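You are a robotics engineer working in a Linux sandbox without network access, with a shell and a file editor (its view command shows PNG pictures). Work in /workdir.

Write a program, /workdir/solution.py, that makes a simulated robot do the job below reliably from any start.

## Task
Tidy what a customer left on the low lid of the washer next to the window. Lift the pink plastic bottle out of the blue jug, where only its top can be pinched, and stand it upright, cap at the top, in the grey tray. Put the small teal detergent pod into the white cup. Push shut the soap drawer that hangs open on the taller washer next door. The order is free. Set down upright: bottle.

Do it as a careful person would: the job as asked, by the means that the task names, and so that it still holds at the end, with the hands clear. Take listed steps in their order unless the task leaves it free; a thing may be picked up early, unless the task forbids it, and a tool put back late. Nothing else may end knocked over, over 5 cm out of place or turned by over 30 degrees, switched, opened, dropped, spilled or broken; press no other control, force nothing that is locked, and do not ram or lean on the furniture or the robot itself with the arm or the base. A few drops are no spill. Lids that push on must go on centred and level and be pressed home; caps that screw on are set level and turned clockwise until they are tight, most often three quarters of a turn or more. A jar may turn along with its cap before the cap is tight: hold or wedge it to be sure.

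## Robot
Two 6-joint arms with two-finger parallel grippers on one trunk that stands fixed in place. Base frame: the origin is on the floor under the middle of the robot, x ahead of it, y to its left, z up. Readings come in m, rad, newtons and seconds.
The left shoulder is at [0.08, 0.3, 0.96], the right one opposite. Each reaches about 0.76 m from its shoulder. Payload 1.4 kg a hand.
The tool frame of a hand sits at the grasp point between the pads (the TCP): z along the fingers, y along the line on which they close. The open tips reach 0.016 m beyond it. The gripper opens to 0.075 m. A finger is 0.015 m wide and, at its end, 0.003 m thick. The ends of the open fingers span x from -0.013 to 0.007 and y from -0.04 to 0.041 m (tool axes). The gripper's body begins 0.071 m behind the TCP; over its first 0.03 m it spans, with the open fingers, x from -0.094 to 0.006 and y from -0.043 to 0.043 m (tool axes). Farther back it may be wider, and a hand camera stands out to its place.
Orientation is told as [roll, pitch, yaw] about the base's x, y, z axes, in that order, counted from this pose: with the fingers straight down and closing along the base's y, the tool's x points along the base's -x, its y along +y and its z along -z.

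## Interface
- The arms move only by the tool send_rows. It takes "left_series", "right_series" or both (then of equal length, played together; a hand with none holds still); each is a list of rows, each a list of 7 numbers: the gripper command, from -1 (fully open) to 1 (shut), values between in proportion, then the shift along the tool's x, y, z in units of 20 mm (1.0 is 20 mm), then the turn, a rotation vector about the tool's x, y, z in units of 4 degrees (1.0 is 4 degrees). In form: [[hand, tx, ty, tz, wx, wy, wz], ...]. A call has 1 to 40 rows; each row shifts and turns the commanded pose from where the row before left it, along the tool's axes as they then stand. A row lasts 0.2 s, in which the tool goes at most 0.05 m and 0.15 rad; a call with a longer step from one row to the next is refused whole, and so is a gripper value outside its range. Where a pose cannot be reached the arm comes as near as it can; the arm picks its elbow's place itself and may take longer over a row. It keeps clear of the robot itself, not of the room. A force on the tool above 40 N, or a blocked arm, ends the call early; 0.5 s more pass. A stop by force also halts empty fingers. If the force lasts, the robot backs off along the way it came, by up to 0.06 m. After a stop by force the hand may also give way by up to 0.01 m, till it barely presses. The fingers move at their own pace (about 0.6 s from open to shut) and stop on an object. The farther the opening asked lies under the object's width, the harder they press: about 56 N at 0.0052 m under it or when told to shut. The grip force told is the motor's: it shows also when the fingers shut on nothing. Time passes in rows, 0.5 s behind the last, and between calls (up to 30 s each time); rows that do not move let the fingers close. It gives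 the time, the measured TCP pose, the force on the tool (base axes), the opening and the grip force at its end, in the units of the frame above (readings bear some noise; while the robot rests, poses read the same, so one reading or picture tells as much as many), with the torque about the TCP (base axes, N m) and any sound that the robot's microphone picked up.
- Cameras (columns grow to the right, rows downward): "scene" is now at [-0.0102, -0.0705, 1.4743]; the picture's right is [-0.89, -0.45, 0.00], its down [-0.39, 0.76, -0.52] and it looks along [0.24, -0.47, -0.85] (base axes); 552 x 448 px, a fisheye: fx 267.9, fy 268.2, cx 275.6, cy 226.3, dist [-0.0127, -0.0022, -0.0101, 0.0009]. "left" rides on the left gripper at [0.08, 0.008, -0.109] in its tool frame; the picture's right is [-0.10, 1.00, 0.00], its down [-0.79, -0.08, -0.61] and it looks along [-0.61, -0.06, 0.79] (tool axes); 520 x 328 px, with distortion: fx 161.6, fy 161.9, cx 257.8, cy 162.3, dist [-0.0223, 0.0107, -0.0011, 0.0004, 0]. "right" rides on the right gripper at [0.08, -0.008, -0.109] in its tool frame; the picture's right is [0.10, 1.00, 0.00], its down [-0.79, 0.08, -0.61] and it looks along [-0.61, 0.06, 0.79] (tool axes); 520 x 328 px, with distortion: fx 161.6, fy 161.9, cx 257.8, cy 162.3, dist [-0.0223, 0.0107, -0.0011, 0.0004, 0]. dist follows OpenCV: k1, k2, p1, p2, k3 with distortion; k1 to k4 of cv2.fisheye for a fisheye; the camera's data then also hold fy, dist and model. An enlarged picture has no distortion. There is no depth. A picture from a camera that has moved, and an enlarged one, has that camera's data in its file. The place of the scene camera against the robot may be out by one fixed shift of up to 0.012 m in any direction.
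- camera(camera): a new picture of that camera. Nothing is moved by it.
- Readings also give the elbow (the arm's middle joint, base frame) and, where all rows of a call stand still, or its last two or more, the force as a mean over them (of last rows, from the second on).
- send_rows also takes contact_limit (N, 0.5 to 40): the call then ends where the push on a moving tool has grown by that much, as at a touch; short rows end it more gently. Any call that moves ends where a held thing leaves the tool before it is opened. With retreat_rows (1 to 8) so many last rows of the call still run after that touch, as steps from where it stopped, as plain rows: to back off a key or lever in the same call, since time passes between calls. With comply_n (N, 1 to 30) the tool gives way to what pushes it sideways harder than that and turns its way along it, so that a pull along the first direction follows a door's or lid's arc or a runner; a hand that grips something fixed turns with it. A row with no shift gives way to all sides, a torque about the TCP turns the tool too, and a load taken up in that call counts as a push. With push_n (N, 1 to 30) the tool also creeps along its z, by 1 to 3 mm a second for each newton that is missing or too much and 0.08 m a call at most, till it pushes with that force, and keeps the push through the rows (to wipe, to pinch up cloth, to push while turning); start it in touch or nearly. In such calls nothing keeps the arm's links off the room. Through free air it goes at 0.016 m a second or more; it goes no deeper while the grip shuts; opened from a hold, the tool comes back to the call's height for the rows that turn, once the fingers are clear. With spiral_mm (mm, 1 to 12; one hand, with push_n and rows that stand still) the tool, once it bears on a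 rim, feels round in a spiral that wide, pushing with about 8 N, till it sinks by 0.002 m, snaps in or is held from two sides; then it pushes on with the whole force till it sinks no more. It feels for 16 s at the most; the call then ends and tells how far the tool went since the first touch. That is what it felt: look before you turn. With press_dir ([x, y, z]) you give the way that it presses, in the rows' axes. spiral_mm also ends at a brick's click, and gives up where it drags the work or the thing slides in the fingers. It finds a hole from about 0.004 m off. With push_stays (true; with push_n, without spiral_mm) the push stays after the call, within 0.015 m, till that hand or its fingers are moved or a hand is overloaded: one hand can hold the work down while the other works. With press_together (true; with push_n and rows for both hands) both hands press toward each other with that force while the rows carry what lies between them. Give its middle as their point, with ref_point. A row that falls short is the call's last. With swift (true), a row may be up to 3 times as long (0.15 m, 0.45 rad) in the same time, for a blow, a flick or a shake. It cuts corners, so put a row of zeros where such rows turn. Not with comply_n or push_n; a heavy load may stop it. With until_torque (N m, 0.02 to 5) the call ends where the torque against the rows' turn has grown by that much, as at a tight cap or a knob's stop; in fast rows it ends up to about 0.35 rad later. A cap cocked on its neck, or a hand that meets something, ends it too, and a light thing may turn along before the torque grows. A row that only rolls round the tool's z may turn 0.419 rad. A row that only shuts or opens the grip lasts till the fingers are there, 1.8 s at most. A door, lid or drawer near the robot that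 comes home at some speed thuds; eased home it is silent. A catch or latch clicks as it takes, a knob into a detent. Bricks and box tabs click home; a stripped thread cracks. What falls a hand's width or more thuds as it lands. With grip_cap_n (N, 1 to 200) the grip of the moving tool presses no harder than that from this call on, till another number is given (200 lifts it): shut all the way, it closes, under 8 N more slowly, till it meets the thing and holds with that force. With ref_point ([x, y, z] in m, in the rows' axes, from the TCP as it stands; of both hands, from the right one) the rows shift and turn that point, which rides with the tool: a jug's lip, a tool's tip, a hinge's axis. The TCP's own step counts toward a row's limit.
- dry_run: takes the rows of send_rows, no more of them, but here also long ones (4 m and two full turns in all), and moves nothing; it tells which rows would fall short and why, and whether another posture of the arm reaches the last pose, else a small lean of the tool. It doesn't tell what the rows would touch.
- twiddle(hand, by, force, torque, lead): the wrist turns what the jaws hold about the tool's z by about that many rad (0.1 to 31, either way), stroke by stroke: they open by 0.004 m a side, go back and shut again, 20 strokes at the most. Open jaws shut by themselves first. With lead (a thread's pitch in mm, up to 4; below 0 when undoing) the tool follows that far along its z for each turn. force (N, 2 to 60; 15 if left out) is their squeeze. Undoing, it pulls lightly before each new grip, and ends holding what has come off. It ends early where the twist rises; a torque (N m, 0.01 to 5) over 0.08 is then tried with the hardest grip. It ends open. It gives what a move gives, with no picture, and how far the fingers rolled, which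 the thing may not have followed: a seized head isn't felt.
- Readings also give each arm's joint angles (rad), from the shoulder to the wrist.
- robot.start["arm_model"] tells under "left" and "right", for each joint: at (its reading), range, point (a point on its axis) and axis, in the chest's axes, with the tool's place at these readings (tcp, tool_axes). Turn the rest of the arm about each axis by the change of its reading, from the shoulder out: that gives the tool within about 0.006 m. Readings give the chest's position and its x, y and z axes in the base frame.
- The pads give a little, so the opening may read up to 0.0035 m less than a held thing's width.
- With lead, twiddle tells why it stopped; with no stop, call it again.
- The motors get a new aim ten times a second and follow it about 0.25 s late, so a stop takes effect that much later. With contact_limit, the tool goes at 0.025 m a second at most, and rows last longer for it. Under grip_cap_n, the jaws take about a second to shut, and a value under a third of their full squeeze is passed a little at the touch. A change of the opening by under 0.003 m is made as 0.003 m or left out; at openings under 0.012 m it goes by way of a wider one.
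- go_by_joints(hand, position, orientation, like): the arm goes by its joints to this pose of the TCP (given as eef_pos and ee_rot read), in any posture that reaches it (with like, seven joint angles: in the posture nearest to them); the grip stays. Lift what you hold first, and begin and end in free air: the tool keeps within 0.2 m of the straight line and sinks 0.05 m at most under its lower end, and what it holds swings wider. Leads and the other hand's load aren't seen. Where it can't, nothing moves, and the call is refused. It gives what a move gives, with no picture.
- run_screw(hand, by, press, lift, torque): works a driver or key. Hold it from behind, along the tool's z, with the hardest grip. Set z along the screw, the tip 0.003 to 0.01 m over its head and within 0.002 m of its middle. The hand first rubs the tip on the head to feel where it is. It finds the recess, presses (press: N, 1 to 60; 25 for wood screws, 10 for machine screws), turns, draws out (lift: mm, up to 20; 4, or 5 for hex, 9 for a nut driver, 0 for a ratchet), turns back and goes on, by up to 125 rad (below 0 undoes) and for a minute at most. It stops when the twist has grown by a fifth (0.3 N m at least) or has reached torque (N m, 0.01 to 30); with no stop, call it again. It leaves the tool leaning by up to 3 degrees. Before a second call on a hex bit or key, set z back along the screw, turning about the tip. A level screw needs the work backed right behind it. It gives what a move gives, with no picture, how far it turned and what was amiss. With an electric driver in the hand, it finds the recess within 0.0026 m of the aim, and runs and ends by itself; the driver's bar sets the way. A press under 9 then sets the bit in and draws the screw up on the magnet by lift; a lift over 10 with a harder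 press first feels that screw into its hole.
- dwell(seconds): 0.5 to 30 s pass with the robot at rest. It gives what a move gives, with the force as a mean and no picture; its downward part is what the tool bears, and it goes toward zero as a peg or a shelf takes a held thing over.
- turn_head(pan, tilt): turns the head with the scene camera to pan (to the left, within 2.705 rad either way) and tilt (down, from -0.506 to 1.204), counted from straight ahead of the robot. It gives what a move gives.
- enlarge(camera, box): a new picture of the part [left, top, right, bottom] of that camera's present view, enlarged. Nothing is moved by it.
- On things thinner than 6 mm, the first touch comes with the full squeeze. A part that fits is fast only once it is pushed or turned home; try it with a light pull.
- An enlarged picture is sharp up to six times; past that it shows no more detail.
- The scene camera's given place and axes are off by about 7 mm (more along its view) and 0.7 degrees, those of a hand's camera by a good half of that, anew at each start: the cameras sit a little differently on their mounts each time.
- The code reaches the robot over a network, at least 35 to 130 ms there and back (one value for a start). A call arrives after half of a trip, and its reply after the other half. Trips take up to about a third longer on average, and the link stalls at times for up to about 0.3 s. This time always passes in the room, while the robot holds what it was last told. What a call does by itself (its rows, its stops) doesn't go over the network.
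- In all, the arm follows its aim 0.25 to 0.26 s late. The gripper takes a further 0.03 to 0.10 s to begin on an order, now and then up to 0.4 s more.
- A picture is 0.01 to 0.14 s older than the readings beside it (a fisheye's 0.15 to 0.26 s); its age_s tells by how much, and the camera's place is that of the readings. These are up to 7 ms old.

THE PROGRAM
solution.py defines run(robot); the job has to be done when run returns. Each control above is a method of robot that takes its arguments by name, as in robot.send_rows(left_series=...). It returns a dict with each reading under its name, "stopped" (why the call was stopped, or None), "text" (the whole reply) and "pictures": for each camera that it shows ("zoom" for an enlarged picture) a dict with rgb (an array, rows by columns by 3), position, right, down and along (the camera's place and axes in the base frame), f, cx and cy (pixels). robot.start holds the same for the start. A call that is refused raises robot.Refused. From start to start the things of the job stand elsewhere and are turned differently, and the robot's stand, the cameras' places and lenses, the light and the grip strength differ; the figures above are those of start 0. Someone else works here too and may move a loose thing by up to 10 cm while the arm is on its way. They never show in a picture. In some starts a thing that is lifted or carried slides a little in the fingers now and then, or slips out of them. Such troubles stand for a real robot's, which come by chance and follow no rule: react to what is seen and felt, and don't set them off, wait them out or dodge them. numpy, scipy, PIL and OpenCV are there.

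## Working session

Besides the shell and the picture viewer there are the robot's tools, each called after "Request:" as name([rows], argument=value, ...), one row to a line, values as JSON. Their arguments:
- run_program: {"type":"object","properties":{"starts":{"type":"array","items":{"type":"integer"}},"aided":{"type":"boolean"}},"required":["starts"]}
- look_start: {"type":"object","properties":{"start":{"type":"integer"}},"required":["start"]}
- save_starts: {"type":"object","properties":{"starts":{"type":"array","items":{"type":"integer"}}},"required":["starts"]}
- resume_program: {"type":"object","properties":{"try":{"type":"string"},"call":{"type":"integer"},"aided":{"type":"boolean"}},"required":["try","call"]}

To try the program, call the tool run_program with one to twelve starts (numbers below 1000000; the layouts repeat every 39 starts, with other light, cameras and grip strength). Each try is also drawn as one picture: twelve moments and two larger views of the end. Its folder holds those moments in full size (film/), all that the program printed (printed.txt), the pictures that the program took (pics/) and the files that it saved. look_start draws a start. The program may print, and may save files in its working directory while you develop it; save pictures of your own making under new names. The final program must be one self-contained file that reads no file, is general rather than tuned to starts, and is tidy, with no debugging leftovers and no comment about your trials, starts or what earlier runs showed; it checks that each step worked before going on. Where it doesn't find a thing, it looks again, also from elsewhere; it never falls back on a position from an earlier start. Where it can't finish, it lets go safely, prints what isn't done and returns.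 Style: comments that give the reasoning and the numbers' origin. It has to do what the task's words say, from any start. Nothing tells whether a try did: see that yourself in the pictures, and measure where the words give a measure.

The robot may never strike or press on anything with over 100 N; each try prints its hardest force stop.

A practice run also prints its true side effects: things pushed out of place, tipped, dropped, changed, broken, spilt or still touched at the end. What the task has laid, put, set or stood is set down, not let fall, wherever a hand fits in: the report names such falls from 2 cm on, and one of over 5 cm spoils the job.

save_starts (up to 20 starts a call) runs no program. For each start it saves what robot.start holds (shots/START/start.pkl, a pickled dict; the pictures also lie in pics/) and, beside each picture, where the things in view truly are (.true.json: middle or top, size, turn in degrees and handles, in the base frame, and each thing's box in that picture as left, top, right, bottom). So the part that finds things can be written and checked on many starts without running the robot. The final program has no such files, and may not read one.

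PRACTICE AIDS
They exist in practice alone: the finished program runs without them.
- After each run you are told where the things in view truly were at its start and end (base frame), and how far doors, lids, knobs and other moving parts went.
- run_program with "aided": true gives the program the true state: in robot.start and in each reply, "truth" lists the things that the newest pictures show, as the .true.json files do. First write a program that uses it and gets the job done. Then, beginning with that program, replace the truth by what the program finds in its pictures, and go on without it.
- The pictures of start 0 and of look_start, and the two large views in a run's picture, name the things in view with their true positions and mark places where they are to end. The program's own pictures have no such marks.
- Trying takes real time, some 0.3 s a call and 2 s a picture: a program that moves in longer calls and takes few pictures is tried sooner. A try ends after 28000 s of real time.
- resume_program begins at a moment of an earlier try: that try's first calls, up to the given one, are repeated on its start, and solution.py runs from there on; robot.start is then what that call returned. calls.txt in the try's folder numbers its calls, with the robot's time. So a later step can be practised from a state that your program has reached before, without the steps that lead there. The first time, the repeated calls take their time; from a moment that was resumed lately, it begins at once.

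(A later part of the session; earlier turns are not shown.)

```bash
cd /workdir/dev; cat src/e_plan.py
```

```text
# ---------------------------------------------------------------------------------------------
# Plans. Each lays out many paths for the hand, from a standoff in to the pose that does the work
# and on from there, and takes the best. Penalties are in m of room that awkwardness is worth.

# The fingers come in with up to 1 cm to spare on each side, shut to a width or a force (N), and
# then stand no wider than the thing. The soft pod, squashed to 28 mm, presses back with 3 N, ten
# times its weight; the thin cup takes little more. The full bottle hangs by friction on its cap.
Pinch = collections.namedtuple("Pinch", "opening shut force widest")
PINCHES = {"pod": Pinch(0.064, 0.028, 8, POD_WIDTH), "cup": Pinch(FULL_OPEN, 0.05, 5, 0.065),
           "bottle": Pinch(0.06, 0, 45, 0.04)}
# What is carried upright: the height of the pinch, and how far it goes straight up and down.
Carry = collections.namedtuple("Carry", "height lift lowering")
CARRIES = {"cup": Carry(CUP_HEIGHT - 0.018, 0.03, 0.03),
           "bottle": Carry(CAP_MIDDLE, JUG_HEIGHT + 0.02, TRAY_HEIGHT + 0.025)}
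POD_PAD = np.array([0.001, 0, 0.009])  # the fingertips' middle, about 8 mm over their lowest point
FINGERTIP = (FINGER_TOP[0] + FINGER_BOTTOM[0]) * [0.5, 0, 0.5]
PUSH_HEIGHT = 0.077  # on the drawer's front: between its handle and its upper edge
OVERSHOOT = 0.02  # at the arm's 2 N/mm and more, that is good for a catch of 25 N
SHARES = np.array([1, 0.65, 0.35, 0.1, 0])[:, None]  # of the way back from the goal to the standoff
GOAL = len(SHARES) - 1


def approach(arm, place, axes, back, rise, tilt):
    """Paths to these poses from back along the fingers and from above.

    Higher up the hand is tilted as if it swung about the shoulder, so it needs no more reach.
    """
    back, rise, tilt = (np.reshape(each, (-1, 1, 1)) * SHARES for each in (back, rise, tilt))
    left = np.cross(Z, heading(arm.way_to(place)))[:, None]
    return place[:, None] - back * axes[:, None, :, 2] + rise * Z, turn(-tilt * left) @ axes[:, None]


def there_and_back(path):
    if path.places is None:
        return path
    return path._replace(places=np.vstack([path.places, path.places[-2::-1]]),
                         axes=np.vstack([path.axes, path.axes[-2::-1]]))


def plan_vantage(arm, view, cloud):
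    """The pose from which the hand's camera best looks down on points; its view is in the tool frame.

    A rolled hand holds the camera out to the side, which gets it 15 cm farther than beneath the hand.
    """
    spot = np.r_[cloud.mean(0)[:2], LID]
    way = arm.way_to(spot) - bearing(arm.base.axes[:, 0])
    postures = grid(way + steps(0.3, 0.1), np.arange(-0.4, 1.1, 0.2), np.arange(0.4, 2.1, 0.27),
                    np.arange(1.9, 2.9, 0.15), [0], steps(1.8, 0.6))
    places, axes = arm.pose(postures)

    def hidden(points):
        return 1 - view.sees((points - places[:, None]) @ axes, view.robot_depth).mean(1)

    sight = places + axes @ view.mount_place - spot
    penalty = (0.05 * np.maximum(np.arccos(unit(sight)[:, 2]), 0.3) + 0.003 * np.abs(postures[:, 5])
               + 0.5 * (sight[:, 2] - 0.28) ** 2 + 0.1 * hidden(cloud) + 0.01 * hidden(LANDMARKS[::20, :3]))
    return arm.best_path(places[:, None], axes[:, None], penalty)


def plan_push(arm):
    """The path of shut fingers from 5 cm before the drawer, to touching it, to where it is shut."""
    way, pitch = grid(steps(0.6, 0.1), np.radians(np.arange(40, 86, 5))).T
    front = arm.things["drawer"].point(PUSH_HEIGHT * Z)
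    stroke = DRAWER_SHUT[0] - front[0]
    tips = front + np.vstack([-0.05 * SHARES, stroke / 2, stroke]) * X
    # Near the shoulder the hand has to slant; at the end it must be flat enough to clear the washer.
    flattening = np.maximum(1.25 - pitch, 0)[:, None] * [0, 0, 0, 0, 0, 0.5, 1]
    axes = hand_axes(way[:, None], pitch[:, None] + flattening)
    swing = way - arm.way_to(front)
    # The soft arm only presses the catch home if it can be aimed well beyond it.
    presses = arm.solve(tips[-1] + OVERSHOOT * X - axes[:, -1] @ FINGER_TOP[0], axes[:, -1])[1]
    return arm.supposing(drawer=None).best_path(
        tips - axes @ FINGER_TOP[0], axes,
        0.02 * (way ** 2 + swing ** 2) + 0.01 * (pitch - 1.2) ** 2 + 0.02 * ~presses,
        touching=["tall washer"], width=0.001)


def plan_pod_grasp(arm, pod):
    """The path to a pinch of the pod's sides; for want of reach, up to 1 cm short of their middle."""
    swing, pitch, upright, short = grid(steps(1.2, 0.07), np.radians(np.arange(9, 55, 3)), [0, 0.5, 1],
                                        [0, 0.005, 0.01]).T
    way = arm.way_to(pod.place) + swing
    axes = hand_axes(way, pitch)
    place = pod.place + (POD_HEIGHT / 2 + 0.001) * Z - short[:, None] * heading(way) - axes @ POD_PAD
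    rise = 0.07 * upright
    # The fingers turn the pod square to them as they shut, but the less they have to the better.
    askew = (way - bearing(pod.axes[:, 0]) + np.pi / 4) % (np.pi / 2) - np.pi / 4
    return there_and_back(arm.best_path(
        *approach(arm, place, axes, 0.09 * (1 - upright), rise, 1.4 * rise),
        0.03 * askew ** 2 + 0.003 * swing ** 2 + 0.01 * (pitch - 0.4) ** 2 + 100 * short ** 2,
        touching=["pod", "lid"], width=PINCHES["pod"].opening))


def plan_pod_drag(arm, end):
    """The path of shut fingertips that press the pod half flat and draw it along the lid.

    They may do that at any roll and 1 cm off its middle, so they get where a pinch doesn't.
    """
    start = arm.things["pod"].place
    swing, pitch, roll, aside = grid(steps(0.7, 0.1), np.radians(np.arange(14, 60, 4)), steps(1.8, 0.2),
                                     steps(0.01, 0.01)).T
    axes = hand_axes(arm.way_to(start) + swing, pitch) @ turn(roll[:, None] * Z)
    place = (start + POD_HEIGHT / 2 * Z + aside[:, None] * heading(arm.way_to(start) + np.pi / 2)
             - axes @ FINGERTIP)
    way_in = approach(arm, place, axes, 0.02, 0.06, 0.08)
    places, tilted = approach(arm, place + end - start, axes, 0.02, 0.06, 0.08)
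    along = place[:, None] + np.linspace(0, end - start, 5)[1:-1]
    return arm.best_path(np.hstack([way_in[0], along, places[:, ::-2]]),
                         np.hstack([way_in[1], tilted[:, [GOAL] * 3], tilted[:, ::-2]]),
                         0.003 * swing ** 2 + 0.01 * pitch ** 2 + 0.001 * roll ** 2 + 30 * aside ** 2,
                         touching=["pod", "lid"], width=0.001)


def cup_poses(arm):
    """The middle of the cup's mouth, and hand poses for it as (pitch, way, axes, penalty)."""
    mouth = arm.things["cup"].point(CUP_HEIGHT * Z)
    swing, pitch = grid(steps(0.9, 0.1), np.radians(np.arange(15, 86, 2.5))).T
    way = arm.way_to(mouth) + swing
    return mouth, pitch, way, hand_axes(way, pitch), 0.003 * swing ** 2


def plan_pod_release(arm):
    """The path that dips the pod into the cup's mouth. The opening fingers don't fit in.

    Across its corners the pod is as wide as the mouth, and lying level it can hang there. So it is
    tilted, by 50 degrees if that can be done, with its lower edge well inside: 14 mm off the middle.
    """
    mouth, pitch, way, axes, penalty = cup_poses(arm)
    pod = arm.load or Body("pod", POD_PAD, hand_axes(0.0, 0.6).T)
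    tilt = pitch - np.arccos(-pod.axes[2, 2])
    aside = np.where(tilt < 0, -1, 1) * np.maximum(POD_WIDTH / 2 * np.cos(tilt) - 0.014, 0)
    place = mouth + aside[:, None] * heading(way) - axes @ (pod.point(POD_HEIGHT / 2 * Z) * [1, 0, 1])
    place[:, 2] = mouth[2] + 0.005 - (axes @ FINGER_BOTTOM[0])[:, 2]
    return there_and_back(arm.best_path(
        *approach(arm, place, axes, 0.02, 0.03, 0), penalty + 0.015 * np.abs(np.abs(tilt) - 0.87),
        touching=["cup"], width=PINCHES["pod"].opening))


def plan_pod_press(arm):
    """The path of shut fingers straight down into the cup, as deep as they stay off its rim."""
    mouth, pitch, _, axes, penalty = cup_poses(arm)
    depth = np.minimum((CUP_RADIUS - 0.008) / np.tan(pitch), 0.02)
    place = mouth - depth[:, None] * Z - axes @ (FINGER_BOTTOM[0] * [1, 0, 1])
    return there_and_back(arm.best_path(*approach(arm, place, axes, 0, 0.06, 0.08), penalty - depth + 0.02,
                                        touching=["cup"], width=0.001))


def upright_hold(name, pitch, depth):
    """A thing in the tool frame, with its axis this far along the fingers from the TCP."""
    axes = hand_axes(0.0, pitch).T
    # The middle of the finger's face, which narrows toward its tip.
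    pad = np.array([np.interp(depth, [-0.004, 0.009], [-0.005, 0]), 0, depth])
    return Body(name, pad - CARRIES[name].height * axes[:, 2], axes)


def upright_pose(hold, foot, way):
    """The hand's pose that stands the held thing on this foot, with the fingers pointing that way."""
    up = hold.axes[:, 2]
    ahead = unit(np.cross(Y, up))
    axes = turn(np.asarray(way)[..., None] * Z) @ np.array([ahead, np.cross(up, ahead), up])
    return foot - axes @ hold.place, axes


def plan_upright(arm, hold, feet, margins, rise):
    """Where, of these feet with their margins, and how the hand best lifts or lowers a thing.

    The path has the empty hand's way in, and then the foot's way straight up. The top may tilt
    toward the robot meanwhile; 0.25 rad leave the bottle free in the jug's wider mouth.
    """
    # Always taken straight from the shoulder, the cup comes back turned as it was.
    swings = [0] if hold.name == "cup" else steps(0.45, 0.15)
    index, swing, tilt = grid(np.arange(len(feet)), swings, np.arange(0, 0.26, 0.05)).T
    foot, margin = feet[index.astype(int)], margins[index.astype(int)]
    place, axes = upright_pose(hold, foot, arm.way_to(foot) + swing)
    way_in = approach(arm, place, axes, 0.09, 0, 0)
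    raised, tilted = approach(arm, foot, axes, 0, rise, tilt)
    way_up = (raised - tilted @ hold.place)[:, -2::-1], tilted[:, -2::-1]
    penalty = 0.01 * swing ** 2 + 0.01 * tilt + 0.05 * np.maximum(0.04 - margin, 0)
    return arm.best_path(*(np.concatenate(pair, 1) for pair in zip(way_in, way_up)), penalty, margin,
                         touching=[hold.name], width=PINCHES[hold.name].opening, empty=True)


def plan_lowering(arm, feet, margins):
    path = plan_upright(arm, arm.load, feet, margins, CARRIES[arm.load.name].lowering)
    return path if path.places is None else path._replace(places=path.places[::-1], axes=path.axes[::-1])


def tray_spots(things):
    """Places for the bottle's foot in the tray, and the room from there to its walls."""
    local = grid(steps(0.028, 0.007), steps(0.048, 0.008), [FLOOR_THICKNESS])
    margins = (TRAY_HALF - 0.002 - BOTTLE_RADIUS - np.abs(local[:, :2])).min(1)
    return things["tray"].point(local), margins


def free_spots(things, taker, near=None):
    """Free places on the lid, and how much room and reach they leave to the arm that goes on."""
    feet = grid(np.arange(0.04, 0.2, 0.015), steps(0.285, 0.015), [LID])
    margins = 0.76 - np.linalg.norm((feet - taker.pivot)[:, :2], axis=1)
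    if near is not None:
        feet = near + grid(steps(0.015, 0.005), steps(0.015, 0.005), [0])
        margins = ENOUGH_ROOM - 0.6 * np.linalg.norm(feet - near, axis=1)
    for body in things.values():
        margins = np.minimum(margins, thing_distance(feet + 0.02 * Z, body) - BOTTLE_RADIUS)
    return feet[margins > 0.005], margins[margins > 0.005]


def other_places(arm, thing):
    """A thing at a dozen free places, near ones first; a lying pod only where it can be slid to."""
    others = arm.supposing(**{thing.name: None}).things
    feet, margins = free_spots(others, arm)
    merits = np.minimum(margins, 0.05) - 0.2 * np.linalg.norm(feet - thing.place, axis=1)
    if thing is arm.things.get("pod"):
        lines = np.linspace(thing.place, feet, 20) + POD_HEIGHT / 2 * Z
        gaps = np.min([thing_distance(lines, body) for body in others.values()], 0)
        merits[gaps.min(0) < np.minimum(gaps[0] - 0.002, 0.035)] = -np.inf
    return [Body(thing.name, feet[index]) for index in best_few(merits, feet, 0.04, 12)]


def plan_lift(arm, name, feet, margins):
    """The path to the pinch that serves best both for the lift and for one of these places."""
    foot, carry, best = arm.things[name].place, CARRIES[name], NO_PATH
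    # Deep in the fingers a thing is held best; their very tips reach 12 mm farther.
    pitch, depth = grid(np.radians(np.arange(54, 115, 4)), [-0.004, 0.002, 0.008]).T
    penalty = 0.004 * (pitch - 1.2) ** 2 + 70 * (depth + 0.004) ** 2
    for index in np.argsort(penalty):
        hold = upright_hold(name, pitch[index], depth[index])
        if len(feet) and ENOUGH_ROOM - penalty[index] > best.worth:
            path = plan_upright(arm, hold, foot[None], np.ones(1), carry.lift)
            if path.worth - penalty[index] > best.worth:
                worth = min(path.worth, plan_upright(arm, hold, feet, margins, carry.lowering).worth)
                best = max(best, path._replace(worth=worth - penalty[index]), key=lambda p: p.worth)
    return best
```

```bash
cd /workdir/dev; cat src/f_job.py
```

```text
# ---------------------------------------------------------------------------------------------
# The job

LID_MIDDLE = np.array([0.12, 0.02, 0.96])
LOOSE_THINGS = ("jug", "tray", "bottle", "cup", "pod")  # the large first: they hide the small
STEPS = {"drawer": "push the drawer shut", "pod": "put the pod into the cup",
         "cup": "put the cup back in its place", "bottle": "stand the bottle in the tray"}
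TRIES = 6


class Job:
    def __init__(self, robot):
        self.robot = robot
        self.things = {}  # where each thing is known to be; what a hand holds is not among them
        self.base = self.find_washers()
        self.arms = [Arm(robot, side, self.base, self.things) for side in ("left", "right")]
        self.head_place = self.base.point(robot.start["pictures"]["scene"]["position"])
        self.head_target = self.head_pose = None
        self.tool_views = {}  # the last view of each hand that has been put to work
        self.parked = set()
        self.lost = set()  # what has dropped out of sight beside a working hand before
        self.pod_in = None  # the "cup", or only its "mouth"
        self.homes = {}  # where each thing was first taken from
        self.left, self.tried = [name for name in STEPS if name != "cup"], collections.Counter()

    # Looking

    def find_washers(self):
        base = locate_robot(self.robot.start["pictures"]["scene"])
        for pan in (-0.4, 0.3, -1.1, 1.0):
            if base is None:
                self.robot.turn_head(pan=pan, tilt=0.7)
                base = locate_robot(self.robot.camera(camera="scene")["pictures"]["scene"])
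        if base is None:
            raise Trouble("the washers are not to be seen")
        return base

    def bodies(self):
        return [*self.things.values(), *(arm.held() for arm in self.arms if arm.load)]

    def head_look(self, target):
        """An enlarged, corrected head picture of what lies around a point."""
        if not np.array_equal(target, self.head_target):
            ray = (target - self.head_place) @ self.base.axes
            self.robot.turn_head(pan=float(bearing(ray)), tilt=float(np.arcsin(-unit(ray)[2])))
            self.head_target, self.head_pose = target, None
        # 130 pixels to each side are 28 degrees, which takes in the whole lid.
        whole = self.robot.start["pictures"]["scene"]
        box = [int(whole[key]) + half for half in (-130, 130) for key in ("cx", "cy")]
        view = head_view(self.robot.enlarge(camera="scene", box=box)["pictures"]["zoom"], self.base)
        view.robot_depth = view.depth_map([cloud for arm in self.arms for cloud in arm.clouds()])
        # The head is only turned with the arms drawn in, when most of the landmarks show.
        if self.head_pose is None:
            if not align(view, [WASHERS], 0.015, 0.012):
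                raise Trouble("the head doesn't make out the washers")
            self.head_pose = view.place, view.axes
        view.place, view.axes = self.head_pose
        return view

    def hand_view(self, arm, picture):
        """A hand's new picture, in its tool frame."""
        view = View(picture, *arm.read_pose)
        view.place, view.axes = np.zeros(3), np.eye(3)
        view.mount_place += arm.lens_shift
        return view

    def measure_lens(self, arm):
        """Each camera sits a few mm off its nominal place; the fingers' edges in its picture tell."""
        picture = self.robot.enlarge(camera=arm.side, box=[110, 100, 410, 290])["pictures"]["zoom"]
        view = self.hand_view(arm, picture)
        edges = [straight_edge(start, end, outward * np.sign(start[1]) * Y, [1, 1, 1], 6)
                 for rim, outward in ((FINGER_TOP, -1), (FINGER_BOTTOM, 1))
                 for line in fingers(rim, arm.gap) for start, end in zip(line, line[1:])]
        edges = np.vstack(edges)
        shifts = grid(steps(0.009, 0.001), steps(0.009, 0.001), steps(0.012, 0.003)) @ view.mount_axes.T
        scores = edge_score(view, edges - np.pad(shifts, ((0, 0), (0, 9)))[:, None], 2, view.image)
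        view.place = shifts[(scores.mean(1) - 0.01 * dot(shifts, shifts) / 0.004 ** 2).argmax()]
        fit([view], [Body("fingers", edges=edges)], {view: [0.002] * 3 + [0] * 3}, (4, 3, 2))
        arm.lens_shift = arm.lens_shift + view.place

    def look(self, arm, shift=0.005, swing=0.015, target=None):
        """Corrects what is known of a hand's pose, above all against its target, by its camera.

        Gives the view, or None if it shows too little that is known.
        """
        view = self.hand_view(arm, self.robot.camera(camera=arm.side)["pictures"][arm.side])
        view.robot_depth = view.depth_map(arm.hand_clouds())
        self.tool_views[arm] = copy.copy(view)
        if arm.carries("bottle"):
            self.check_hold(arm, view)
        if arm.load:
            view.robot_depth = view.depth_map(arm.load.clouds())
        view.place, view.axes = arm.pose()
        # All things serve as landmarks; the head knows better than a far hand where they stand.
        standing = [copy.copy(body) for body in self.things.values()]
        if not align(view, [WASHERS, *standing], shift, swing):
            return None
        spreads = {body: resting_spread(body.name, 0.0005 if body.name == target else 0.002)
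                   for body in standing}
        fit([view], [WASHERS, *standing], {view: np.repeat([shift, swing], 3), **spreads}, (4, 3, 3))
        arm.correct(view.place, view.axes)
        return view

    def check_hold(self, arm, view):
        """Finds how the bottle hangs in the fingers: it can slide on their faces and swing."""
        trials = []
        for slide, swing in grid([0, 0.004, 0.008], steps(0.16, 0.08)):
            bottle = copy.copy(arm.load)
            guess = np.r_[-slide * bottle.axes[:, 2], swing * Y]
            bottle.nudge(guess)
            fit([view], [bottle], {bottle: [0.004, 0.001, 0.004, 0.01, 0.08, 0.01]}, (8, 5, 3), moved=guess)
            trials.append((agreement(view, bottle, [])[1], bottle))
        found, bottle = max(trials, key=lambda trial: trial[0])
        if found > max(agreement(view, arm.load, [])[1] + 0.1, 0.6):
            arm.load = bottle

    def watch_bottle(self, arm, view):
        """Corrects a hand's pose by where the head sees its bottle; raised, it sees no landmarks."""
        bottle = arm.held()
        fit([view], [bottle], {bottle: np.repeat([0.006, 0.025], 3)}, (10, 8, 5, 3, 3), self.bodies())
        shown, found = agreement(view, bottle, self.bodies())
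        if shown > 0.4 and found > 0.6:
            axes = bottle.axes @ arm.load.axes.T
            arm.correct(bottle.place - axes @ arm.load.place, axes)

    def review(self, view, names=LOOSE_THINGS, enough=0.78):
        """Checks things against a picture, and seeks those that are unknown or not in their place."""
        for name in names:
            if name == "pod" and name in self.missing() and "cup" in self.things:
                self.look_into_cup(view)
            if name not in self.things and name not in self.missing():
                continue
            shown, found = (agreement(view, self.things[name], self.bodies())
                            if name in self.things else (1, 0))
            if shown < 0.25 or found > enough:
                continue
            body = (search_bottle(view, self.bodies()) if name == "bottle"
                    else search(view, name, self.bodies()))
            if body and agreement(view, body, self.bodies())[1] > found + 0.1:
                self.things[name] = body
            elif not body and name in self.things and shown > 0.5:
                if found < GONE or likeness_of(view, self.things[name], self.bodies()) < 0.6 * FOUND[name]:
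                    del self.things[name]

    def look_into_cup(self, view):
        """Down in the cup the pod fills a tenth to a third of the mouth; hanging in it, three quarters."""
        share = through_mouth(view, self.things["cup"], "pod", self.bodies())
        if share > 0.03:
            self.pod_in = "mouth" if share > 0.5 else "cup"

    def survey(self):
        view = self.head_look(LID_MIDDLE)
        for arm in self.arms:
            if arm.carries("bottle"):
                self.watch_bottle(arm, view)
        self.review(view)

    def missing(self):
        known = [body.name for body in self.bodies()] + ["pod"] * bool(self.pod_in)
        return [name for name in LOOSE_THINGS if name not in known]

    def look_down(self, cloud):
        """Looks at these points from above, with the camera of the nearest hand that is free to."""
        arm = min(self.arms, key=lambda arm: (arm.carries("bottle"), np.linalg.norm(cloud - arm.pivot)))
        self.call_up(arm)
        path = plan_vantage(arm, self.tool_views[arm], cloud)
        if path.places is not None:
            arm.travel(path.places[0], path.axes[0])
            view = self.look(arm, 0.008, 0.025)
            if view:
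                self.review(view, enough=0.6)

    def look_over_cup(self):
        self.look_down(self.things["cup"].point(round_solid((0.045, 0), (0.045, CUP_HEIGHT))[::6]))

    def scout(self):
        """Looks behind the things and into the cup; the head then sees what the parked arm hid."""
        for y in (-0.21, 0.0, 0.21):
            if self.missing():
                self.look_down(grid(np.linspace(0, 0.25, 4), y + steps(0.11, 0.11), [LID, LID + 0.06]))
                self.survey()
        if "pod" in self.missing() and "cup" in self.things:
            self.look_over_cup()

    def take_stock(self):
        """Looks at everything with the arms out of the way; gives the steps that are left."""
        for arm in self.arms:
            self.park(arm)
        if not self.drawer_is_shut():
            self.things["drawer"] = (search_drawer(self.head_look(DRAWER_SHUT + [0, 0.04, 0.12]))
                                     or Body("drawer", DRAWER_SHUT - 0.15 * X))
        self.survey()
        self.scout()
        done = {"drawer": self.drawer_is_shut(), "pod": self.pod_in == "cup",
                "cup": self.cup_is_home(), "bottle": self.bottle_is_in_tray()}
        return [name for name in done if not done[name]]

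    def need(self, *names):
        missing = [name for name in names if name not in self.things]
        if missing:
            raise Trouble("not found: " + ", ".join(missing))

    # Moving

    def park(self, arm):
        """Draws the arm in, turned so that it hides as little as may be from the head."""
        if arm.side in self.parked:
            return
        way = bearing(self.base.axes[:, 0]) + arm.sign * np.arange(0, 2.1, 0.25)
        places, axes = arm.drawn_in(way)
        if arm.carries("bottle"):
            places, axes = upright_pose(arm.load, places + 0.1 * heading(way), way)
        postures = arm.solve(places, axes)[0]
        sights = np.vstack([grid([0, 0.15], np.linspace(-0.33, 0.33, 8), [LID]),
                            grid([-0.14, 0], [0.36, 0.48, 0.6], [0.75, 0.9])])
        rays = unit(sights - self.head_place)
        parts = np.concatenate([arm.chain(postures)[2], places[:, None]], 1) - self.head_place
        passing = np.linalg.norm(np.cross(parts[:, :, None], rays), axis=-1).min(1)
        hidden = ramp(-passing, -0.14, -0.06).mean(1)
        cramped = ramp(-arm.clearance(postures), -0.06, 0)
        best = np.argmin(hidden + cramped + 0.005 * np.arange(len(way)))
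        arm.travel(places[best], axes[best])
        self.parked.add(arm.side)

    def call_up(self, arm):
        """Parks the other arm; at its first use, measures this one's errors well clear of all."""
        self.park(self.other(arm))
        self.parked.discard(arm.side)
        if not arm.measured:
            way = arm.way_to(LID_MIDDLE)
            far = np.clip((-0.13 - arm.pivot[0]) / np.cos(way), 0.28, 0.5)
            arm.grip(FULL_OPEN)
            arm.travel(arm.pivot + far * heading(way) + 0.1 * Z, hand_axes(way, 0.75))
            self.measure_lens(arm)
            # Unmeasured, a hand may be off by 6 degrees and, with the head's error, by 3 cm.
            if not self.look(arm, 0.015, 0.05):
                raise Trouble(f"the {arm.side} hand doesn't make out the washers")
            arm.measured = True

    def confirm(self, arm, target, after_travel=False):
        """Makes sure of the hand's pose and of what is around it; tells if anything was moved."""
        known = dict(self.things)
        if after_travel or arm.carries("bottle"):
            self.survey()
        view = self.look(arm, *((0.008, 0.025) if after_travel else (0.003, 0.01)), target)
        if view is None and target and not arm.carries("bottle"):
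            raise Trouble(f"the {arm.side} hand doesn't make out what is before it")
        if view and target != "drawer":
            self.review(view, [name for name in LOOSE_THINGS if name in known], 0.55)
        # A bystander that goes missing is worth a new search once; after that it is the hand's shadow.
        lost = known.keys() - self.things.keys()
        self.things.update({name: known[name] for name in lost & self.lost - {target}})
        self.lost |= lost
        self.need(*known)
        return any(np.linalg.norm(self.things[name].place - body.place) > 0.006
                   for name, body in known.items())

    def close_in(self, arm, target, plan):
        """Takes the hand along the path that plan() gives, up to just short of its goal.

        Gives the path from the goal on. The target is a thing's name, or None for a bare place.
        """
        looked = False
        for _ in range(6):
            path = plan()
            if path.places is None:
                raise Trouble(f"the {arm.side} arm has no way to the {target or 'lid'}")
            if not looked or not arm.is_near(path.places[0], path.axes[0]):
                arm.travel(path.places[0], path.axes[0], 0.1 if arm.load else 0.15)
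                self.confirm(arm, target, after_travel=True)
                looked = True
                continue
            arm.way_out = path.places[0], path.axes[0]
            kept_to = self.keeping_to(arm, target, path)
            for index in (GOAL - 2, GOAL - 1):
                arm.glide(*kept_to()[index])
                if self.confirm(arm, target):
                    self.back_out(arm)
                    break
            else:
                return kept_to()[GOAL:]
        raise Trouble(f"the {arm.side} arm finds no steady way to the {target or 'lid'}")

    def keeping_to(self, arm, target, path):
        """A function that gives a path's poses as later looks place the target and the load."""
        place, load = self.things.get(target, WASHERS).place, arm.load or WASHERS

        def poses():
            aim, now = self.things.get(target, WASHERS), arm.load or WASHERS
            axes = path.axes @ load.axes @ now.axes.T
            return list(zip(path.places + aim.place - place + path.axes @ load.place - axes @ now.place,
                            axes))
        return poses

    def back_out(self, arm):
        pose, arm.way_out = arm.way_out, None
        if pose:
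            arm.glide(*pose, within=0.01)

    def take(self, arm, name, plan):
        """Pinches a thing by the path that plan() gives, and lifts it along the rest of that."""
        pinch = PINCHES[name]
        self.call_up(arm)
        arm.grip(pinch.opening)
        way_on = self.close_in(arm, name, plan)
        arm.glide(*way_on[0])
        arm.grip(pinch.shut, pinch.force)
        if not arm.holds() or arm.gap > pinch.widest:
            raise Trouble(f"the fingers shut to {arm.gap:.3f} m and don't hold the {name}")
        self.homes.setdefault(name, self.things[name].place)
        arm.note_held(self.things.pop(name))
        arm.way_out = way_on[-1]
        for pose in way_on[1:]:
            arm.glide(*pose, within=0.003)
        arm.way_out = None

    def release(self, arm, way_on):
        """Lets go and draws the hand back; gives the thing as it was let go."""
        if arm.load.name == "pod":
            arm.glide(*way_on[0])
        body, arm.load = arm.held(), None
        arm.grip(PINCHES[body.name].opening)
        arm.way_out = way_on[-1]
        arm.glide(*way_on[2], 0.04, 0.004)
        self.back_out(arm)
        return body

    def stand(self, arm, target, spots):
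        """Stands what the hand carries upright on the best of the places that spots() gives."""
        way_on = self.close_in(arm, target, lambda: plan_lowering(arm, *spots()))
        # Aimed a little too low and with no lead, the soft arm sinks till the floor bears the weight.
        place, axes = way_on[0]
        arm.follow([arm.solve(place - 0.005 * Z, axes)[0]], 0.025)
        self.look(arm, 0.003, 0.01)
        body = self.release(arm, way_on)
        self.things[body.name] = Body(body.name, [*body.place[:2], floor_under(body.place, self.bodies())])

    def put_down(self, arm, taker):
        """Sets what a hand holds on a free place of the lid, in reach of the arm that is to go on."""
        if not arm.carries("pod"):
            self.stand(arm, None, lambda: free_spots(self.things, taker))
            return
        pod = max(other_places(taker, arm.held()),
                  key=lambda pod: min(plan_pod_grasp(each, pod).worth for each in (arm, taker)))
        self.release(arm, self.close_in(arm, None, lambda: plan_pod_grasp(arm, pod)))

    def recover(self):
        """Lets go of anything that was gripped amiss, and draws the hands out from among the things."""
        for arm in self.arms:
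            if not arm.load and arm.holds():
                arm.grip(min(arm.gap + 0.025, FULL_OPEN))
            self.back_out(arm)

    def carrier(self):
        return next((arm for arm in self.arms if arm.load), None)

    def nearest(self, place):
        return min(self.arms, key=lambda arm: np.linalg.norm(place - arm.pivot))

    def other(self, arm):
        return self.arms[1 - self.arms.index(arm)]

    # The three steps

    def drawer_is_shut(self):
        return "drawer" in self.things and self.things["drawer"].place[0] > DRAWER_SHUT[0] - 0.003

    def shut_drawer(self):
        arm = max(self.arms, key=lambda arm: plan_push(arm).worth)
        self.call_up(arm)
        arm.grip(0, 20)
        home, axes = self.close_in(arm, "drawer", lambda: plan_push(arm))[-1]
        arm.glide(home - 0.012 * X, axes, 0.04, 0.005)
        # The last bit goes slowly, till the catch has clicked or the washer stops the drawer.
        for force in (15, 24, 32):
            arm.command([arm.leading(arm.solve(home + OVERSHOOT * X, axes)[0])], 0.01, contact_limit=force)
            if "click" in arm.heard:
                break
        arm.way_out = home - 0.07 * X, axes
        self.back_out(arm)
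        # Whether it is shut is for the head to say; till then it is taken to be a little open.
        self.things["drawer"].place = DRAWER_SHUT - 0.01 * X

    def make_way(self, arm, room):
        """Draws the pod out or sets the cup aside, if its pinch then has more than this room."""
        pod, cup = self.things["pod"], self.things["cup"]

        def room_with(moved):
            then = arm.supposing(**{moved.name: moved})
            after = min(plan_pod_grasp(then, then.things["pod"]).room, plan_pod_release(then).room, 0.015)
            if after <= room:
                return after
            return min(after, plan_pod_drag(arm, moved.place).room if moved.name == "pod"
                       else plan_lift(arm, "cup", moved.place[None], np.ones(1)).worth)

        best = None
        for moved in other_places(arm, pod) + other_places(arm, cup):
            gained = room_with(moved)
            if gained > room + 0.002:
                room, best = gained, moved
        if best and best.name == "pod":
            self.drag_pod(arm, best.place)
        elif best:
            self.move_cup(best.place)
        return best is not None

    def cup_is_home(self):
        if "cup" not in self.homes:
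            return True
        return "cup" in self.things and np.linalg.norm(self.things["cup"].place - self.homes["cup"]) < 0.03

    def move_cup(self, place):
        def spots():
            return free_spots(arm.supposing(cup=None).things, arm, place)

        arm = self.carrier() or self.nearest(place)
        if not arm.load:
            self.need("cup")
            self.take(arm, "cup", lambda: plan_lift(arm, "cup", *spots()))
        self.call_up(arm)
        self.stand(arm, None, spots)

    def drag_pod(self, arm, place):
        self.call_up(arm)
        arm.grip(0, 20)
        way_on = self.close_in(arm, "pod", lambda: plan_pod_drag(arm, place))
        del self.things["pod"]
        arm.way_out = way_on[-1]
        for pose in way_on[:-1]:
            arm.glide(*pose, 0.04, 0.003)
        self.back_out(arm)
        arm.grip(PINCHES["pod"].opening)

    def fetch_pod(self):
        self.need("pod")
        grasps = {arm: plan_pod_grasp(arm, self.things["pod"]) for arm in self.arms}
        arm = max(self.arms, key=lambda arm: (min(grasps[arm].worth, plan_pod_release(arm).worth),
                                              arm is self.nearest(self.things["pod"].place)))
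        if grasps[arm].room > 0.008 or not self.make_way(arm, grasps[arm].room):
            self.take(arm, "pod", lambda: plan_pod_grasp(arm, self.things["pod"]))

    def press_pod_in(self):
        arm = max(self.arms, key=lambda arm: plan_pod_press(arm).worth)
        self.call_up(arm)
        arm.grip(0, 20)
        place, axes = self.close_in(arm, "cup", lambda: plan_pod_press(arm))[0]
        self.pod_in = None
        arm.glide(place, axes, within=0.005)
        self.back_out(arm)
        arm.grip(PINCHES["pod"].opening)

    def put_pod_in_cup(self):
        self.need("cup")
        if self.pod_in == "mouth":
            self.press_pod_in()
        else:
            if not self.carrier():
                self.fetch_pod()
            arm = self.carrier()
            if not arm:
                return
            self.call_up(arm)
            if plan_pod_release(arm).places is None:
                self.put_down(arm, self.other(arm))
                return
            self.release(arm, self.close_in(arm, "cup", lambda: plan_pod_release(arm)))
        self.look_over_cup()

    def bottle_is_in_tray(self):
        if "bottle" not in self.things or "tray" not in self.things:
            return False
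        local = (self.things["bottle"].place - self.things["tray"].place) @ self.things["tray"].axes
        return np.all(np.abs(local[:2]) < TRAY_HALF - BOTTLE_RADIUS + 0.008)

    def fetch_bottle(self):
        """Lifts the bottle; tells whether it is to be set down for the other arm."""
        self.need("bottle")
        options = [(arm, lambda: tray_spots(self.things)) for arm in self.arms]
        worths = [plan_lift(arm, "bottle", *spots()).worth for arm, spots in options]
        # Where no arm reaches both the bottle and the tray well, one sets it down for the other.
        if max(worths) < 0.008:
            options += [(arm, lambda taker=self.other(arm): free_spots(self.things, taker))
                        for arm in self.arms]
            worths += [plan_lift(arm, "bottle", *spots()).worth - 0.012 for arm, spots in options[2:]]
        arm, spots = options[np.argmax(worths)]
        hand_over = np.argmax(worths) >= 2
        self.take(arm, "bottle", lambda: plan_lift(arm, "bottle", *spots()))
        self.confirm(arm, None)
        return hand_over

    def move_bottle(self):
        self.need("tray")
        hand_over = not self.carrier() and self.fetch_bottle()
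        arm = self.carrier()
        self.call_up(arm)
        if hand_over or plan_lowering(arm, *tray_spots(self.things)).places is None:
            self.put_down(arm, self.other(arm))
        else:
            self.stand(arm, "tray", lambda: tray_spots(self.things))

    def advance(self):
        """Takes stock and does one step; tells whether there was one left to try."""
        self.recover()
        self.left = self.take_stock()
        names = [name for name in self.left if self.tried[name] < TRIES]
        if "pod" in names and "cup" in names:
            names.remove("cup")
        arm = self.carrier()
        if arm and arm.load.name not in names:
            self.call_up(arm)
            self.put_down(arm, arm)
        elif names:
            # A step that has failed waits its turn: another may clear its way.
            name = arm.load.name if arm else min(names, key=self.tried.__getitem__)
            self.tried[name] += 1
            {"drawer": self.shut_drawer, "pod": self.put_pod_in_cup,
             "cup": lambda: self.move_cup(self.homes["cup"]), "bottle": self.move_bottle}[name]()
        return bool(arm or names)

    def work(self):
        for arm in self.arms:
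            arm.glide(*arm.drawn_in(arm.way_to(arm.pose()[0])), 0.15, 0.02)
        for _ in range(len(STEPS) * TRIES + 3):
            try:
                if not self.advance():
                    break
            except Trouble as trouble:
                print(f"Looking again: {trouble}.")
        self.recover()
        for arm in self.arms:
            self.park(arm)


def run(robot):
    job = None
    try:
        job = Job(robot)
        job.work()
    except (Trouble, robot.Refused) as trouble:
        print(f"Giving up: {trouble}.")
    left = job.left if job else STEPS.keys() - {"cup"}
    print("Not done: " + "; ".join(STEPS[name] for name in left) if left else "All done.")
```

```bash
cd /workdir/dev; cat hook.py; cat build.py; cat ed.py; cat rep.sh; cat snap.py
```

```text
"""dev only: records calls, snapshots of looks and a text log"""
import zlib,pickle,copy,time,traceback,numpy as np
from truth import SH,frame
def body_d(b): return (b.name,b.place.copy(),b.axes.copy())
def view_d(v):
    d={k:copy.deepcopy(x) for k,x in v.__dict__.items() if k not in('image','robot_depth','edge_maps')}
    d['image']=v.image.astype(np.uint8); d['robot_depth']=zlib.compress(v.robot_depth.astype(np.float16).tobytes(),1); return d
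class Rec:
    def __init__(s,robot,log): s._r=robot; s.start=robot.start; s.Refused=robot.Refused; s.calls=[]; s.log=log; s.T={}; s.note(robot.start); s.t=0; s.last=robot.start
    def note(s,r):
        for t in r.get('truth',[]) or []:
            n=SH.get(t['name'],t['name']); o=s.T.get(n); s.T[n]=t
            if o and n in('jug','cup','tray') and np.linalg.norm(np.subtract(o['centre'],t['centre']))>0.004: s.log('   TRUTH',n,np.round(1e3*np.subtract(t['centre'],o['centre'])),t.get('tilt'))
            if o and n in('pod','bottle') and abs(o['centre'][2]-t['centre'][2])<0.003 and t['centre'][2]<(0.92 if n=='pod' else 1.011) and np.linalg.norm(np.subtract(o['centre'],t['centre']))>0.008: s.log('   TRUTH',n,np.round(1e3*np.subtract(t['centre'],o['centre'])),t.get('tilt'))
    def __getattr__(s,name):
        f=getattr(s._r,name)
        def call(**k):
            r=f(**k); s.calls.append((name,k,r)); s.note(r); s.t=r.get('time',s.t)
            if name in('send_rows','dwell'): s.last=r
            tx=r.get('text','')
            extra=[l for l in tx.split('\n') if l and 'joints allow' not in l and not l.split(':')[0].startswith(('left_','right_','time','chest','head pan','truth'))] if name in('send_rows','dwell') else []
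            if extra: s.log('   text:',' | '.join(extra)[:400])
            return r
        return call
def wrap(G):
    def run(robot):
        np.set_printoptions(precision=4,suppress=True,linewidth=220)
        out=open('log.txt','w'); snaps=[]; st={}
        def log(*a): print('%3d %6.1f'%(len(rec.calls),rec.t),*a,file=out,flush=True)
        rec=Rec(robot,log); F=None
        try: F=frame(rec.T)
        except Exception: pass
        Job,Arm=G['Job'],G['Arm']; saved=[]
        def patch(C,n,mk):
            if hasattr(C,n): f=getattr(C,n); saved.append((C,n,f)); setattr(C,n,mk(f))
        def tw(n):
            if F and n in rec.T and 'centre' in rec.T[n]: return F[0].T@(np.array(rec.T[n]['centre'])-F[1])
        HALF=dict(jug=.065,cup=.0425,tray=.03,pod=.0095,bottle=.0995)
        def report(job,view,tag):
            B=job.bodies(); o=[]
            for b in B+[G['WASHERS']]:
                sh,fo=G['agreement'](view,b,B); t=tw(b.name); e=''
                if t is not None and b.name in HALF: e=' e'+str(np.round(1e3*(b.point([0,0,HALF[b.name]])-t)).astype(int))
                if b.name=='drawer': e=' open %.0f'%(1e3*(G['DRAWER_SHUT'][0]-b.place[0]))
                if sh>0.02: o.append('%s %.0f/%.0f%s'%(b.name[:4],100*sh,100*fo,e))
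            log('#%d'%len(snaps),tag,'; '.join(o))
            snaps.append(dict(tag=tag,view=view_d(view),bodies=[body_d(b) for b in B],held=[a.load.name for a in job.arms if a.load],T=copy.deepcopy(rec.T),F=F,call=len(rec.calls),pre=st.pop('pre',None)))
        def mk_hv(f):
            def g(self,arm,pic):
                v=f(self,arm,pic); st['view']=v; st['pre']=dict(place=arm.pose()[0],axes=arm.pose()[1],bodies=[body_d(b) for b in self.bodies()],gap=arm.gap,side=arm.side); return v
            return g
        def mk_look(f):
            def g(self,arm,*a,**k):
                p0,A0=arm.pose()
                try: return f(self,arm,*a,**k)
                finally:
                    log('look',arm.side,a,'%.2f'%getattr(G['align'],'last',0),'d',np.round(1e3*(arm.pose()[0]-p0),1),np.degrees(G['turn_vector'](A0.T@arm.pose()[1])).round(1),'off',np.degrees(arm.offsets).round(1),np.round(1e3*arm.shift).astype(int),*(['load',np.round(1e3*arm.load.hinge,1),np.degrees(np.arctan2(arm.load.axes[[2,1],2],-arm.load.axes[0,2])).round(1)] if arm.load else []))
                    report(self,st['view'],arm.side)
            return g
        def mk_lens(f):
            def g(self,arm):
                f(self,arm); log('lens',arm.side,arm.lens_shift); snaps.append(dict(tag='lens',view=view_d(st['view']),bodies=[],gap=arm.gap,call=len(rec.calls)))
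            return g
        def mk_head(f):
            def g(self,*a,**k):
                v=f(self,*a,**k); st['head']=v; st['pre']=dict(bodies=[body_d(b) for b in self.bodies()]); return v
            return g
        def mk_survey(f):
            def g(self,*a,**k):
                r=f(self,*a,**k); report(self,st['head'],'head'); return r
            return g
        def logged(n,fmt):
            f=G[n]
            def g(*a,**k):
                G['search'].last=None; r=f(*a,**k); (n=='through_mouth' and (a[2]=='jug' and r<0.2 or r!=r) or n=='search_bottle' and r) or log('  ',n,fmt(a,r)); return r
            G[n]=g; gsaved.append((n,f))
        gsaved=[]
        def sfmt(a,r):
            l=G['search'].last or getattr(gsaved[0][1],'last',None)
            return '%s %s %s'%(a[1] if isinstance(a[1],str) else '', 'ok' if r else 'NONE', l and '%.2f %s'%(l[0],l[1].place.round(3)))
        logged('search',sfmt); logged('search_bottle',sfmt); logged('through_mouth',lambda a,r:'%s %.2f slant %.0f'%(a[2],r,np.degrees(np.arccos(G['unit'](a[0].eye-a[1].place)[2]))))
        logged('search_drawer',lambda a,r:r and ('open %.1f'%(1e3*(G['DRAWER_SHUT'][0]-r.place[0])),G['agreement'](a[0],r,[])))
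        def mk_watch(f):
            def g(self,arm,view):
                p0,A0=arm.pose(); f(self,arm,view); log('   watch d',np.round(1e3*(arm.pose()[0]-p0),1),np.degrees(G['turn_vector'](A0.T@arm.pose()[1])).round(1),'tilt %.1f'%np.degrees(np.arccos(min(1,arm.held().axes[2,2]))),'true',rec.T['bottle'].get('tilt') if 'bottle' in rec.T else None)
            return g
        def mk_move(n):
            def mk(f):
                def g(self,*a,**k):
                    c=len(rec.calls); t=time.process_time()
                    try: return f(self,*a,**k)
                    finally:
                        p,A=self.pose(); lead=self.pose(self.aim)[0]-p
                        err=np.round(1e3*(p-a[0]),1) if n in('travel','glide') else ''
                        log(' ',n,self.side,'n%d'%(len(rec.calls)-c),'at',p.round(3),'p%.0f'%np.degrees(np.arccos(-A[2,2])),'b%.2f'%self.posture[2],'err',err,'lead',np.round(1e3*lead).astype(int),'F',self.force.round(0),'gap',self.gap,rec.last.get(self.side+'_finger_force'))
                return g
            return mk
        patch(Job,'hand_view',mk_hv); patch(Job,'look',mk_look); patch(Job,'measure_lens',mk_lens); patch(Job,'head_look',mk_head)
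        patch(Job,'survey',mk_survey); patch(Job,'watch_bottle',mk_watch)
        for n in('travel','glide','grip'): patch(Arm,n,mk_move(n))
        def mk_step(n):
            def mk(f):
                def g(self,*a,**k):
                    log('==',n)
                    try: return f(self,*a,**k)
                    except Exception as e: log('!!',repr(e)); raise
                return g
            return mk
        for n in('shut_drawer','put_pod_in_cup','move_bottle','put_down','press_pod_in','stand','make_way','drag_pod','move_cup','look_down'): patch(Job,n,mk_step(n))
        try: RUN(rec)
        except Exception: log(traceback.format_exc()); print(traceback.format_exc()[-600:])
        finally:
            for C,n,f in saved: setattr(C,n,f)
            for n,f in gsaved: G[n]=f
            pickle.dump(snaps,open('snaps.pkl','wb'))
            pickle.dump(dict(start={k:v for k,v in robot.start.items()},calls=[(n,k,{a:b for a,b in r.items() if a!='pictures'}) for n,k,r in rec.calls]),open('calls.pkl','wb'))
    RUN=G['run']
    return run
import glob,sys
src=''.join(open(f).read() for f in sorted(glob.glob('/workdir/dev/src/*.py'))).rstrip()+'\n'
open('/workdir/dev/sol.py','w').write(src)
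if 'dev' in sys.argv: open('/workdir/solution.py','w').write(src+"\n\nimport sys\nsys.path.insert(0,'/workdir/dev')\nimport hook\nrun=hook.wrap(globals())\n")
if 'final' in sys.argv: open('/workdir/solution.py','w').write(src)
def sub(p,*pairs):
    p='/workdir/dev/'+p; s=open(p).read()
    for a,b in zip(pairs[::2],pairs[1::2]):
        if isinstance(a,tuple):
            i=s.index(a[0]); j=s.index(a[1],i) if a[1] else len(s); s=s[:i]+b+s[j:]
        else:
            assert a in s,a
            s=s.replace(a,b)
    open(p,'w').write(s)
# short report of the newest runs: rep.sh prefix
for d in /workdir/runs/$1*; do echo "## $(basename $d): $(tr '\n' ' ' < $d/printed.txt | cut -c1-${2:-400})"; grep -E 'TRUTH|text:|Traceback|Error' $d/log.txt | grep -v 'changed by as much' | grep -v 'row 1 .*held thing left' | sed 's/  */ /g' | cut -c1-130 | head -${3:-8}; done
import zlib,pickle,glob,sys,cv2,numpy as np,sol
from show import overlay
from mont import mont
def folder(k): return sorted(glob.glob(f'/workdir/runs/{k}*' if '_' in k else f'/workdir/runs/*_start{k}'))[-1]
def mkview(d):
    v=sol.View.__new__(sol.View); v.__dict__.update(d); v.image=d['image'].astype(np.float32); v.robot_depth=(np.frombuffer(zlib.decompress(d['robot_depth']),np.float16).reshape(v.image.shape[:2]) if isinstance(d['robot_depth'],bytes) else d['robot_depth']).astype(np.float32); v.edge_maps=sol.sharp_edges(v.image); return v
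def mkbodies(l): return [sol.Body(*b) for b in l]
def load(k): return pickle.load(open(folder(k)+'/snaps.pkl','rb'))
if __name__=='__main__':
    cols=int(sys.argv[1]); sc=float(sys.argv[2]); ims=[]
    for a in sys.argv[3:]:
        k,idx=a.split(':'); S=load(k)
        for i in idx.split(','):
            raw=i.endswith('r'); i=int(i.rstrip('r')); s=S[i]; v=mkview(s['view'])
            im=overlay(v,[] if raw else mkbodies(s['bodies'])+[sol.WASHERS],sc)
            if not raw:
                m=cv2.resize((v.robot_depth<8).astype(np.uint8),im.shape[1::-1],interpolation=cv2.INTER_NEAREST); cv2.drawContours(im,cv2.findContours(m,cv2.RETR_LIST,cv2.CHAIN_APPROX_SIMPLE)[0],-1,(0,255,255),1)
            if s['tag']=='head': im=im[int(70*sc):int(440*sc)]
            cv2.putText(im,f'{k}:{i}',(3,14),0,0.5,(0,255,255),1); ims.append(im)
    cv2.imwrite('/workdir/dev/m.png',mont(ims,cols))
```

```bash
cd /workdir/dev; cat fake.py; cat w4.py; ls /workdir/runs | tail -20; ls /workdir/runs/018_start101
```

```text
import sys,time,pickle,io,contextlib,numpy as np,sol
from sol import *
from u3 import world
from kin import rot_of,DOWN
class Fake:
    Refused=RuntimeError
    def __init__(s,n):
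        s.start=pickle.load(open(f'/workdir/shots/{n}/start.pkl','rb')); s.st={k:v for k,v in s.start.items() if k!='pictures'}; s.t=0; s.n=0; s.low=(1,''); s.job=None; s.tilt=0
    def send_rows(s,**k):
        h='left' if 'left_series' in k else 'right'; p=np.array(s.st[h+'_eef_pos']); R=rot_of(s.st[h+'_ee_rot']); rows=k[h+'_series']; assert 1<=len(rows)<=40
        arm=[a for a in s.job.arms if a.side==h][0]; caller=[f.name for f in __import__('traceback').extract_stack()]
        for r in rows:
            assert np.linalg.norm(r[1:4])*.02<=.05 and np.radians(4*np.linalg.norm(r[4:]))<=.15 and -1<=r[0]<=1,r
            p=p+R@r[1:4]*.02; R=R@turn(np.radians(4*np.array(r[4:])))
            if 'travel' in caller:
                q=arm.solve(arm.base.point(p),arm.base.axes@R,0)[0]; s.low=min(s.low,(float(arm.clearance(q)),h+' '+caller[caller.index('travel')-1]+(' '+arm.load.name if arm.load else '')))
            if arm.load and arm.load.name=='bottle': s.tilt=max(s.tilt,np.degrees(np.arccos(min(1,(R@arm.load.axes)[2,2]))))
        w=(1-rows[-1][0])/2*.075
        if w<.051:
            w=0
            P=arm.base.point(p)
            for n,z,g in(('pod',.01,.028),('cup',.067,.058),('bottle',.19,.035)):
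                b=s.job.things.get(n)
                if (b and np.linalg.norm(b.point(z*Z)-P)<.02) or (arm.load and arm.load.name==n): w=g
        s.st.update({h+'_eef_pos':p,h+'_ee_rot':Rotation.from_matrix(R@DOWN).as_euler('xyz'),h+'_grip_width':w,h+'_finger_force':3 if .02<w<.059 else 0}); s.t+=.2*len(rows)+.5; s.n+=1
        return dict(s.st,stopped=None,text='',heard='click')
    def camera(s,**k): pass
def trial(n):
    th,arms=world(n); r=Fake(n)
    th.setdefault('pod',Body('pod',[0.03,th['jug'].place[1]-0.09,LID]))
    class J(Job):
        def find_washers(s): return arms[0].base
        def survey(s): return None
        def head_look(s,*a): return None
        def review(s,*a,**k): return []
        def scout(s): pass
        def look(s,arm,*a,**k):
            v=View(r.start['pictures'][arm.side],r.start[arm.side+'_eef_pos'],rot_of(r.start[arm.side+'_ee_rot'])); v.place,v.axes=np.zeros(3),np.eye(3); v.robot_depth=v.depth_map(arm.hand_clouds()); s.tool_views[arm]=v; s.la=arm; return True
        def look_down(s,spot):
            Job.look_down(s,spot); s.pod_in='cup'; spot=spot.mean(0)-0.04*Z; p,A=s.la.pose(); d=p+A@s.tool_views[s.la].mount_place-spot; print('slant %.0f h %.2f roll %.1f'%(np.degrees(np.arccos(unit(d)[2])),d[2],s.la.posture[5]))
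        def measure_lens(s,arm): pass
        def release(s,arm,w):
            b=Job.release(s,arm,w)
            if b.name=='pod': print('podtilt %.0f'%np.degrees(np.arccos(b.axes[2,2])))
            if b.name=='pod' and b.place[2]<0.93: s.things['pod']=Body('pod',[*b.place[:2],LID],b.axes)
            return b
        def drag_pod(s,arm,p):
            print('drag',np.round(100*(p-s.things['pod'].place)[:2])); Job.drag_pod(s,arm,p); s.things['pod']=Body('pod',p)
        def move_cup(s,p):
            print('cup',np.round(100*(p-s.things['cup'].place)[:2]) if 'cup' in s.things else p); Job.move_cup(s,p)
    sol.search_drawer=lambda v:Body('drawer',DRAWER_SHUT) if j.things['drawer'].place[0]>-0.04 else j.things['drawer']
    j=J(r); r.job=j; j.things.update(th); t=time.time(); o=io.StringIO()
    with contextlib.redirect_stdout(o):
        try: print(j.work())
        except SystemExit: pass
    return '%2d %3.0fs %3d calls cpu %2.0f low %.3f %-22s tilt %2.0f'%(n,r.t,r.n,time.time()-t,*r.low,r.tilt)+' '+o.getvalue().replace('\n','; ')
if __name__=='__main__':
    from multiprocessing import Pool
    for l in Pool(2).imap(trial,[int(a) for a in sys.argv[1:]] or range(39)): print(l)
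"""review with true and displaced beliefs over recorded views"""
import glob,pickle,sys,numpy as np,sol,collections
from sol import *
from snap import mkview,mkbodies
def work(f):
    out=[]; rng=np.random.default_rng(1)
    try: S=pickle.load(open(f,'rb'))
    except Exception: return out
    for i,s in enumerate(S):
        if s['tag']=='lens' or not s.get('F') or (s['tag']=='head' and i%3): continue
        v=mkview(s['view']); B=mkbodies(s['bodies']); F=s['F']
        for b in B:
            n=b.name
            if n not in s['T'] or n in s['held'] or n=='drawer': continue
            t=F[0].T@(np.array(s['T'][n]['centre'])-F[1])
            if np.linalg.norm((t-b.place)[:2])>0.006 or agreement(v,b,B)[0]<0.25: continue
            if s['tag']=='left' and any(x.name=='drawer' and x.place[0]<-0.03 for x in B): continue
            for d in (0,rng.uniform(.02,.1)):
                if d and n in('jug','bottle','tray') and i%4: continue
                c=copy.copy(b); c.place=b.place+d*heading(rng.uniform(0,7))
                if d and (not(0.02<c.place[0]<0.22 and abs(c.place[1])<0.3) or agreement(v,c,B)[0]<0.5): continue
                j=Job.__new__(Job); j.things={x.name:(c if x is b else x) for x in B}; j.arms=[]; j.pod_in='cup'
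                j.review(v,[n],0.78 if s['tag']=='head' else 0.55)
                r=j.things.get(n); e=None if r is None else np.linalg.norm((r.place-t)[:2])
                out.append((n,'head' if s['tag']=='head' else 'hand',bool(d),'lost' if r is None else 'good' if e<0.008 else 'kept' if r is c else 'wrong',f.split('/')[-2],i,round(d,2),e and round(e,3)))
    return out
if __name__=='__main__':
    from multiprocessing import Pool
    R=sum(Pool(2).map(work,sorted(glob.glob('/workdir/runs/01[2-9]*/snaps.pkl')),1),[]); pickle.dump(R,open('rev.pkl','wb'))
    for k in sorted({r[:3] for r in R}): print(k,dict(collections.Counter(r[3] for r in R if r[:3]==k)))
    for k in sorted({r[:4] for r in R}):
        if k[3] in('wrong','kept') or (k[3]=='lost' and not k[2]): print(k,' '.join('%s:%d(%s)'%(r[4],r[5],r[7]) for r in R if r[:4]==k)[:260])
016_start30
016_start31
016_start35
016_start74
017_start1
017_start43
017_start47
017_start53
018_start100
018_start101
018_start102
018_start83
018_start84
018_start87
018_start88
018_start91
018_start93
018_start95
018_start97
018_start98
calls.pkl
calls.txt
film
film.png
log.txt
pics
printed.txt
snaps.pkl
solution.py
```

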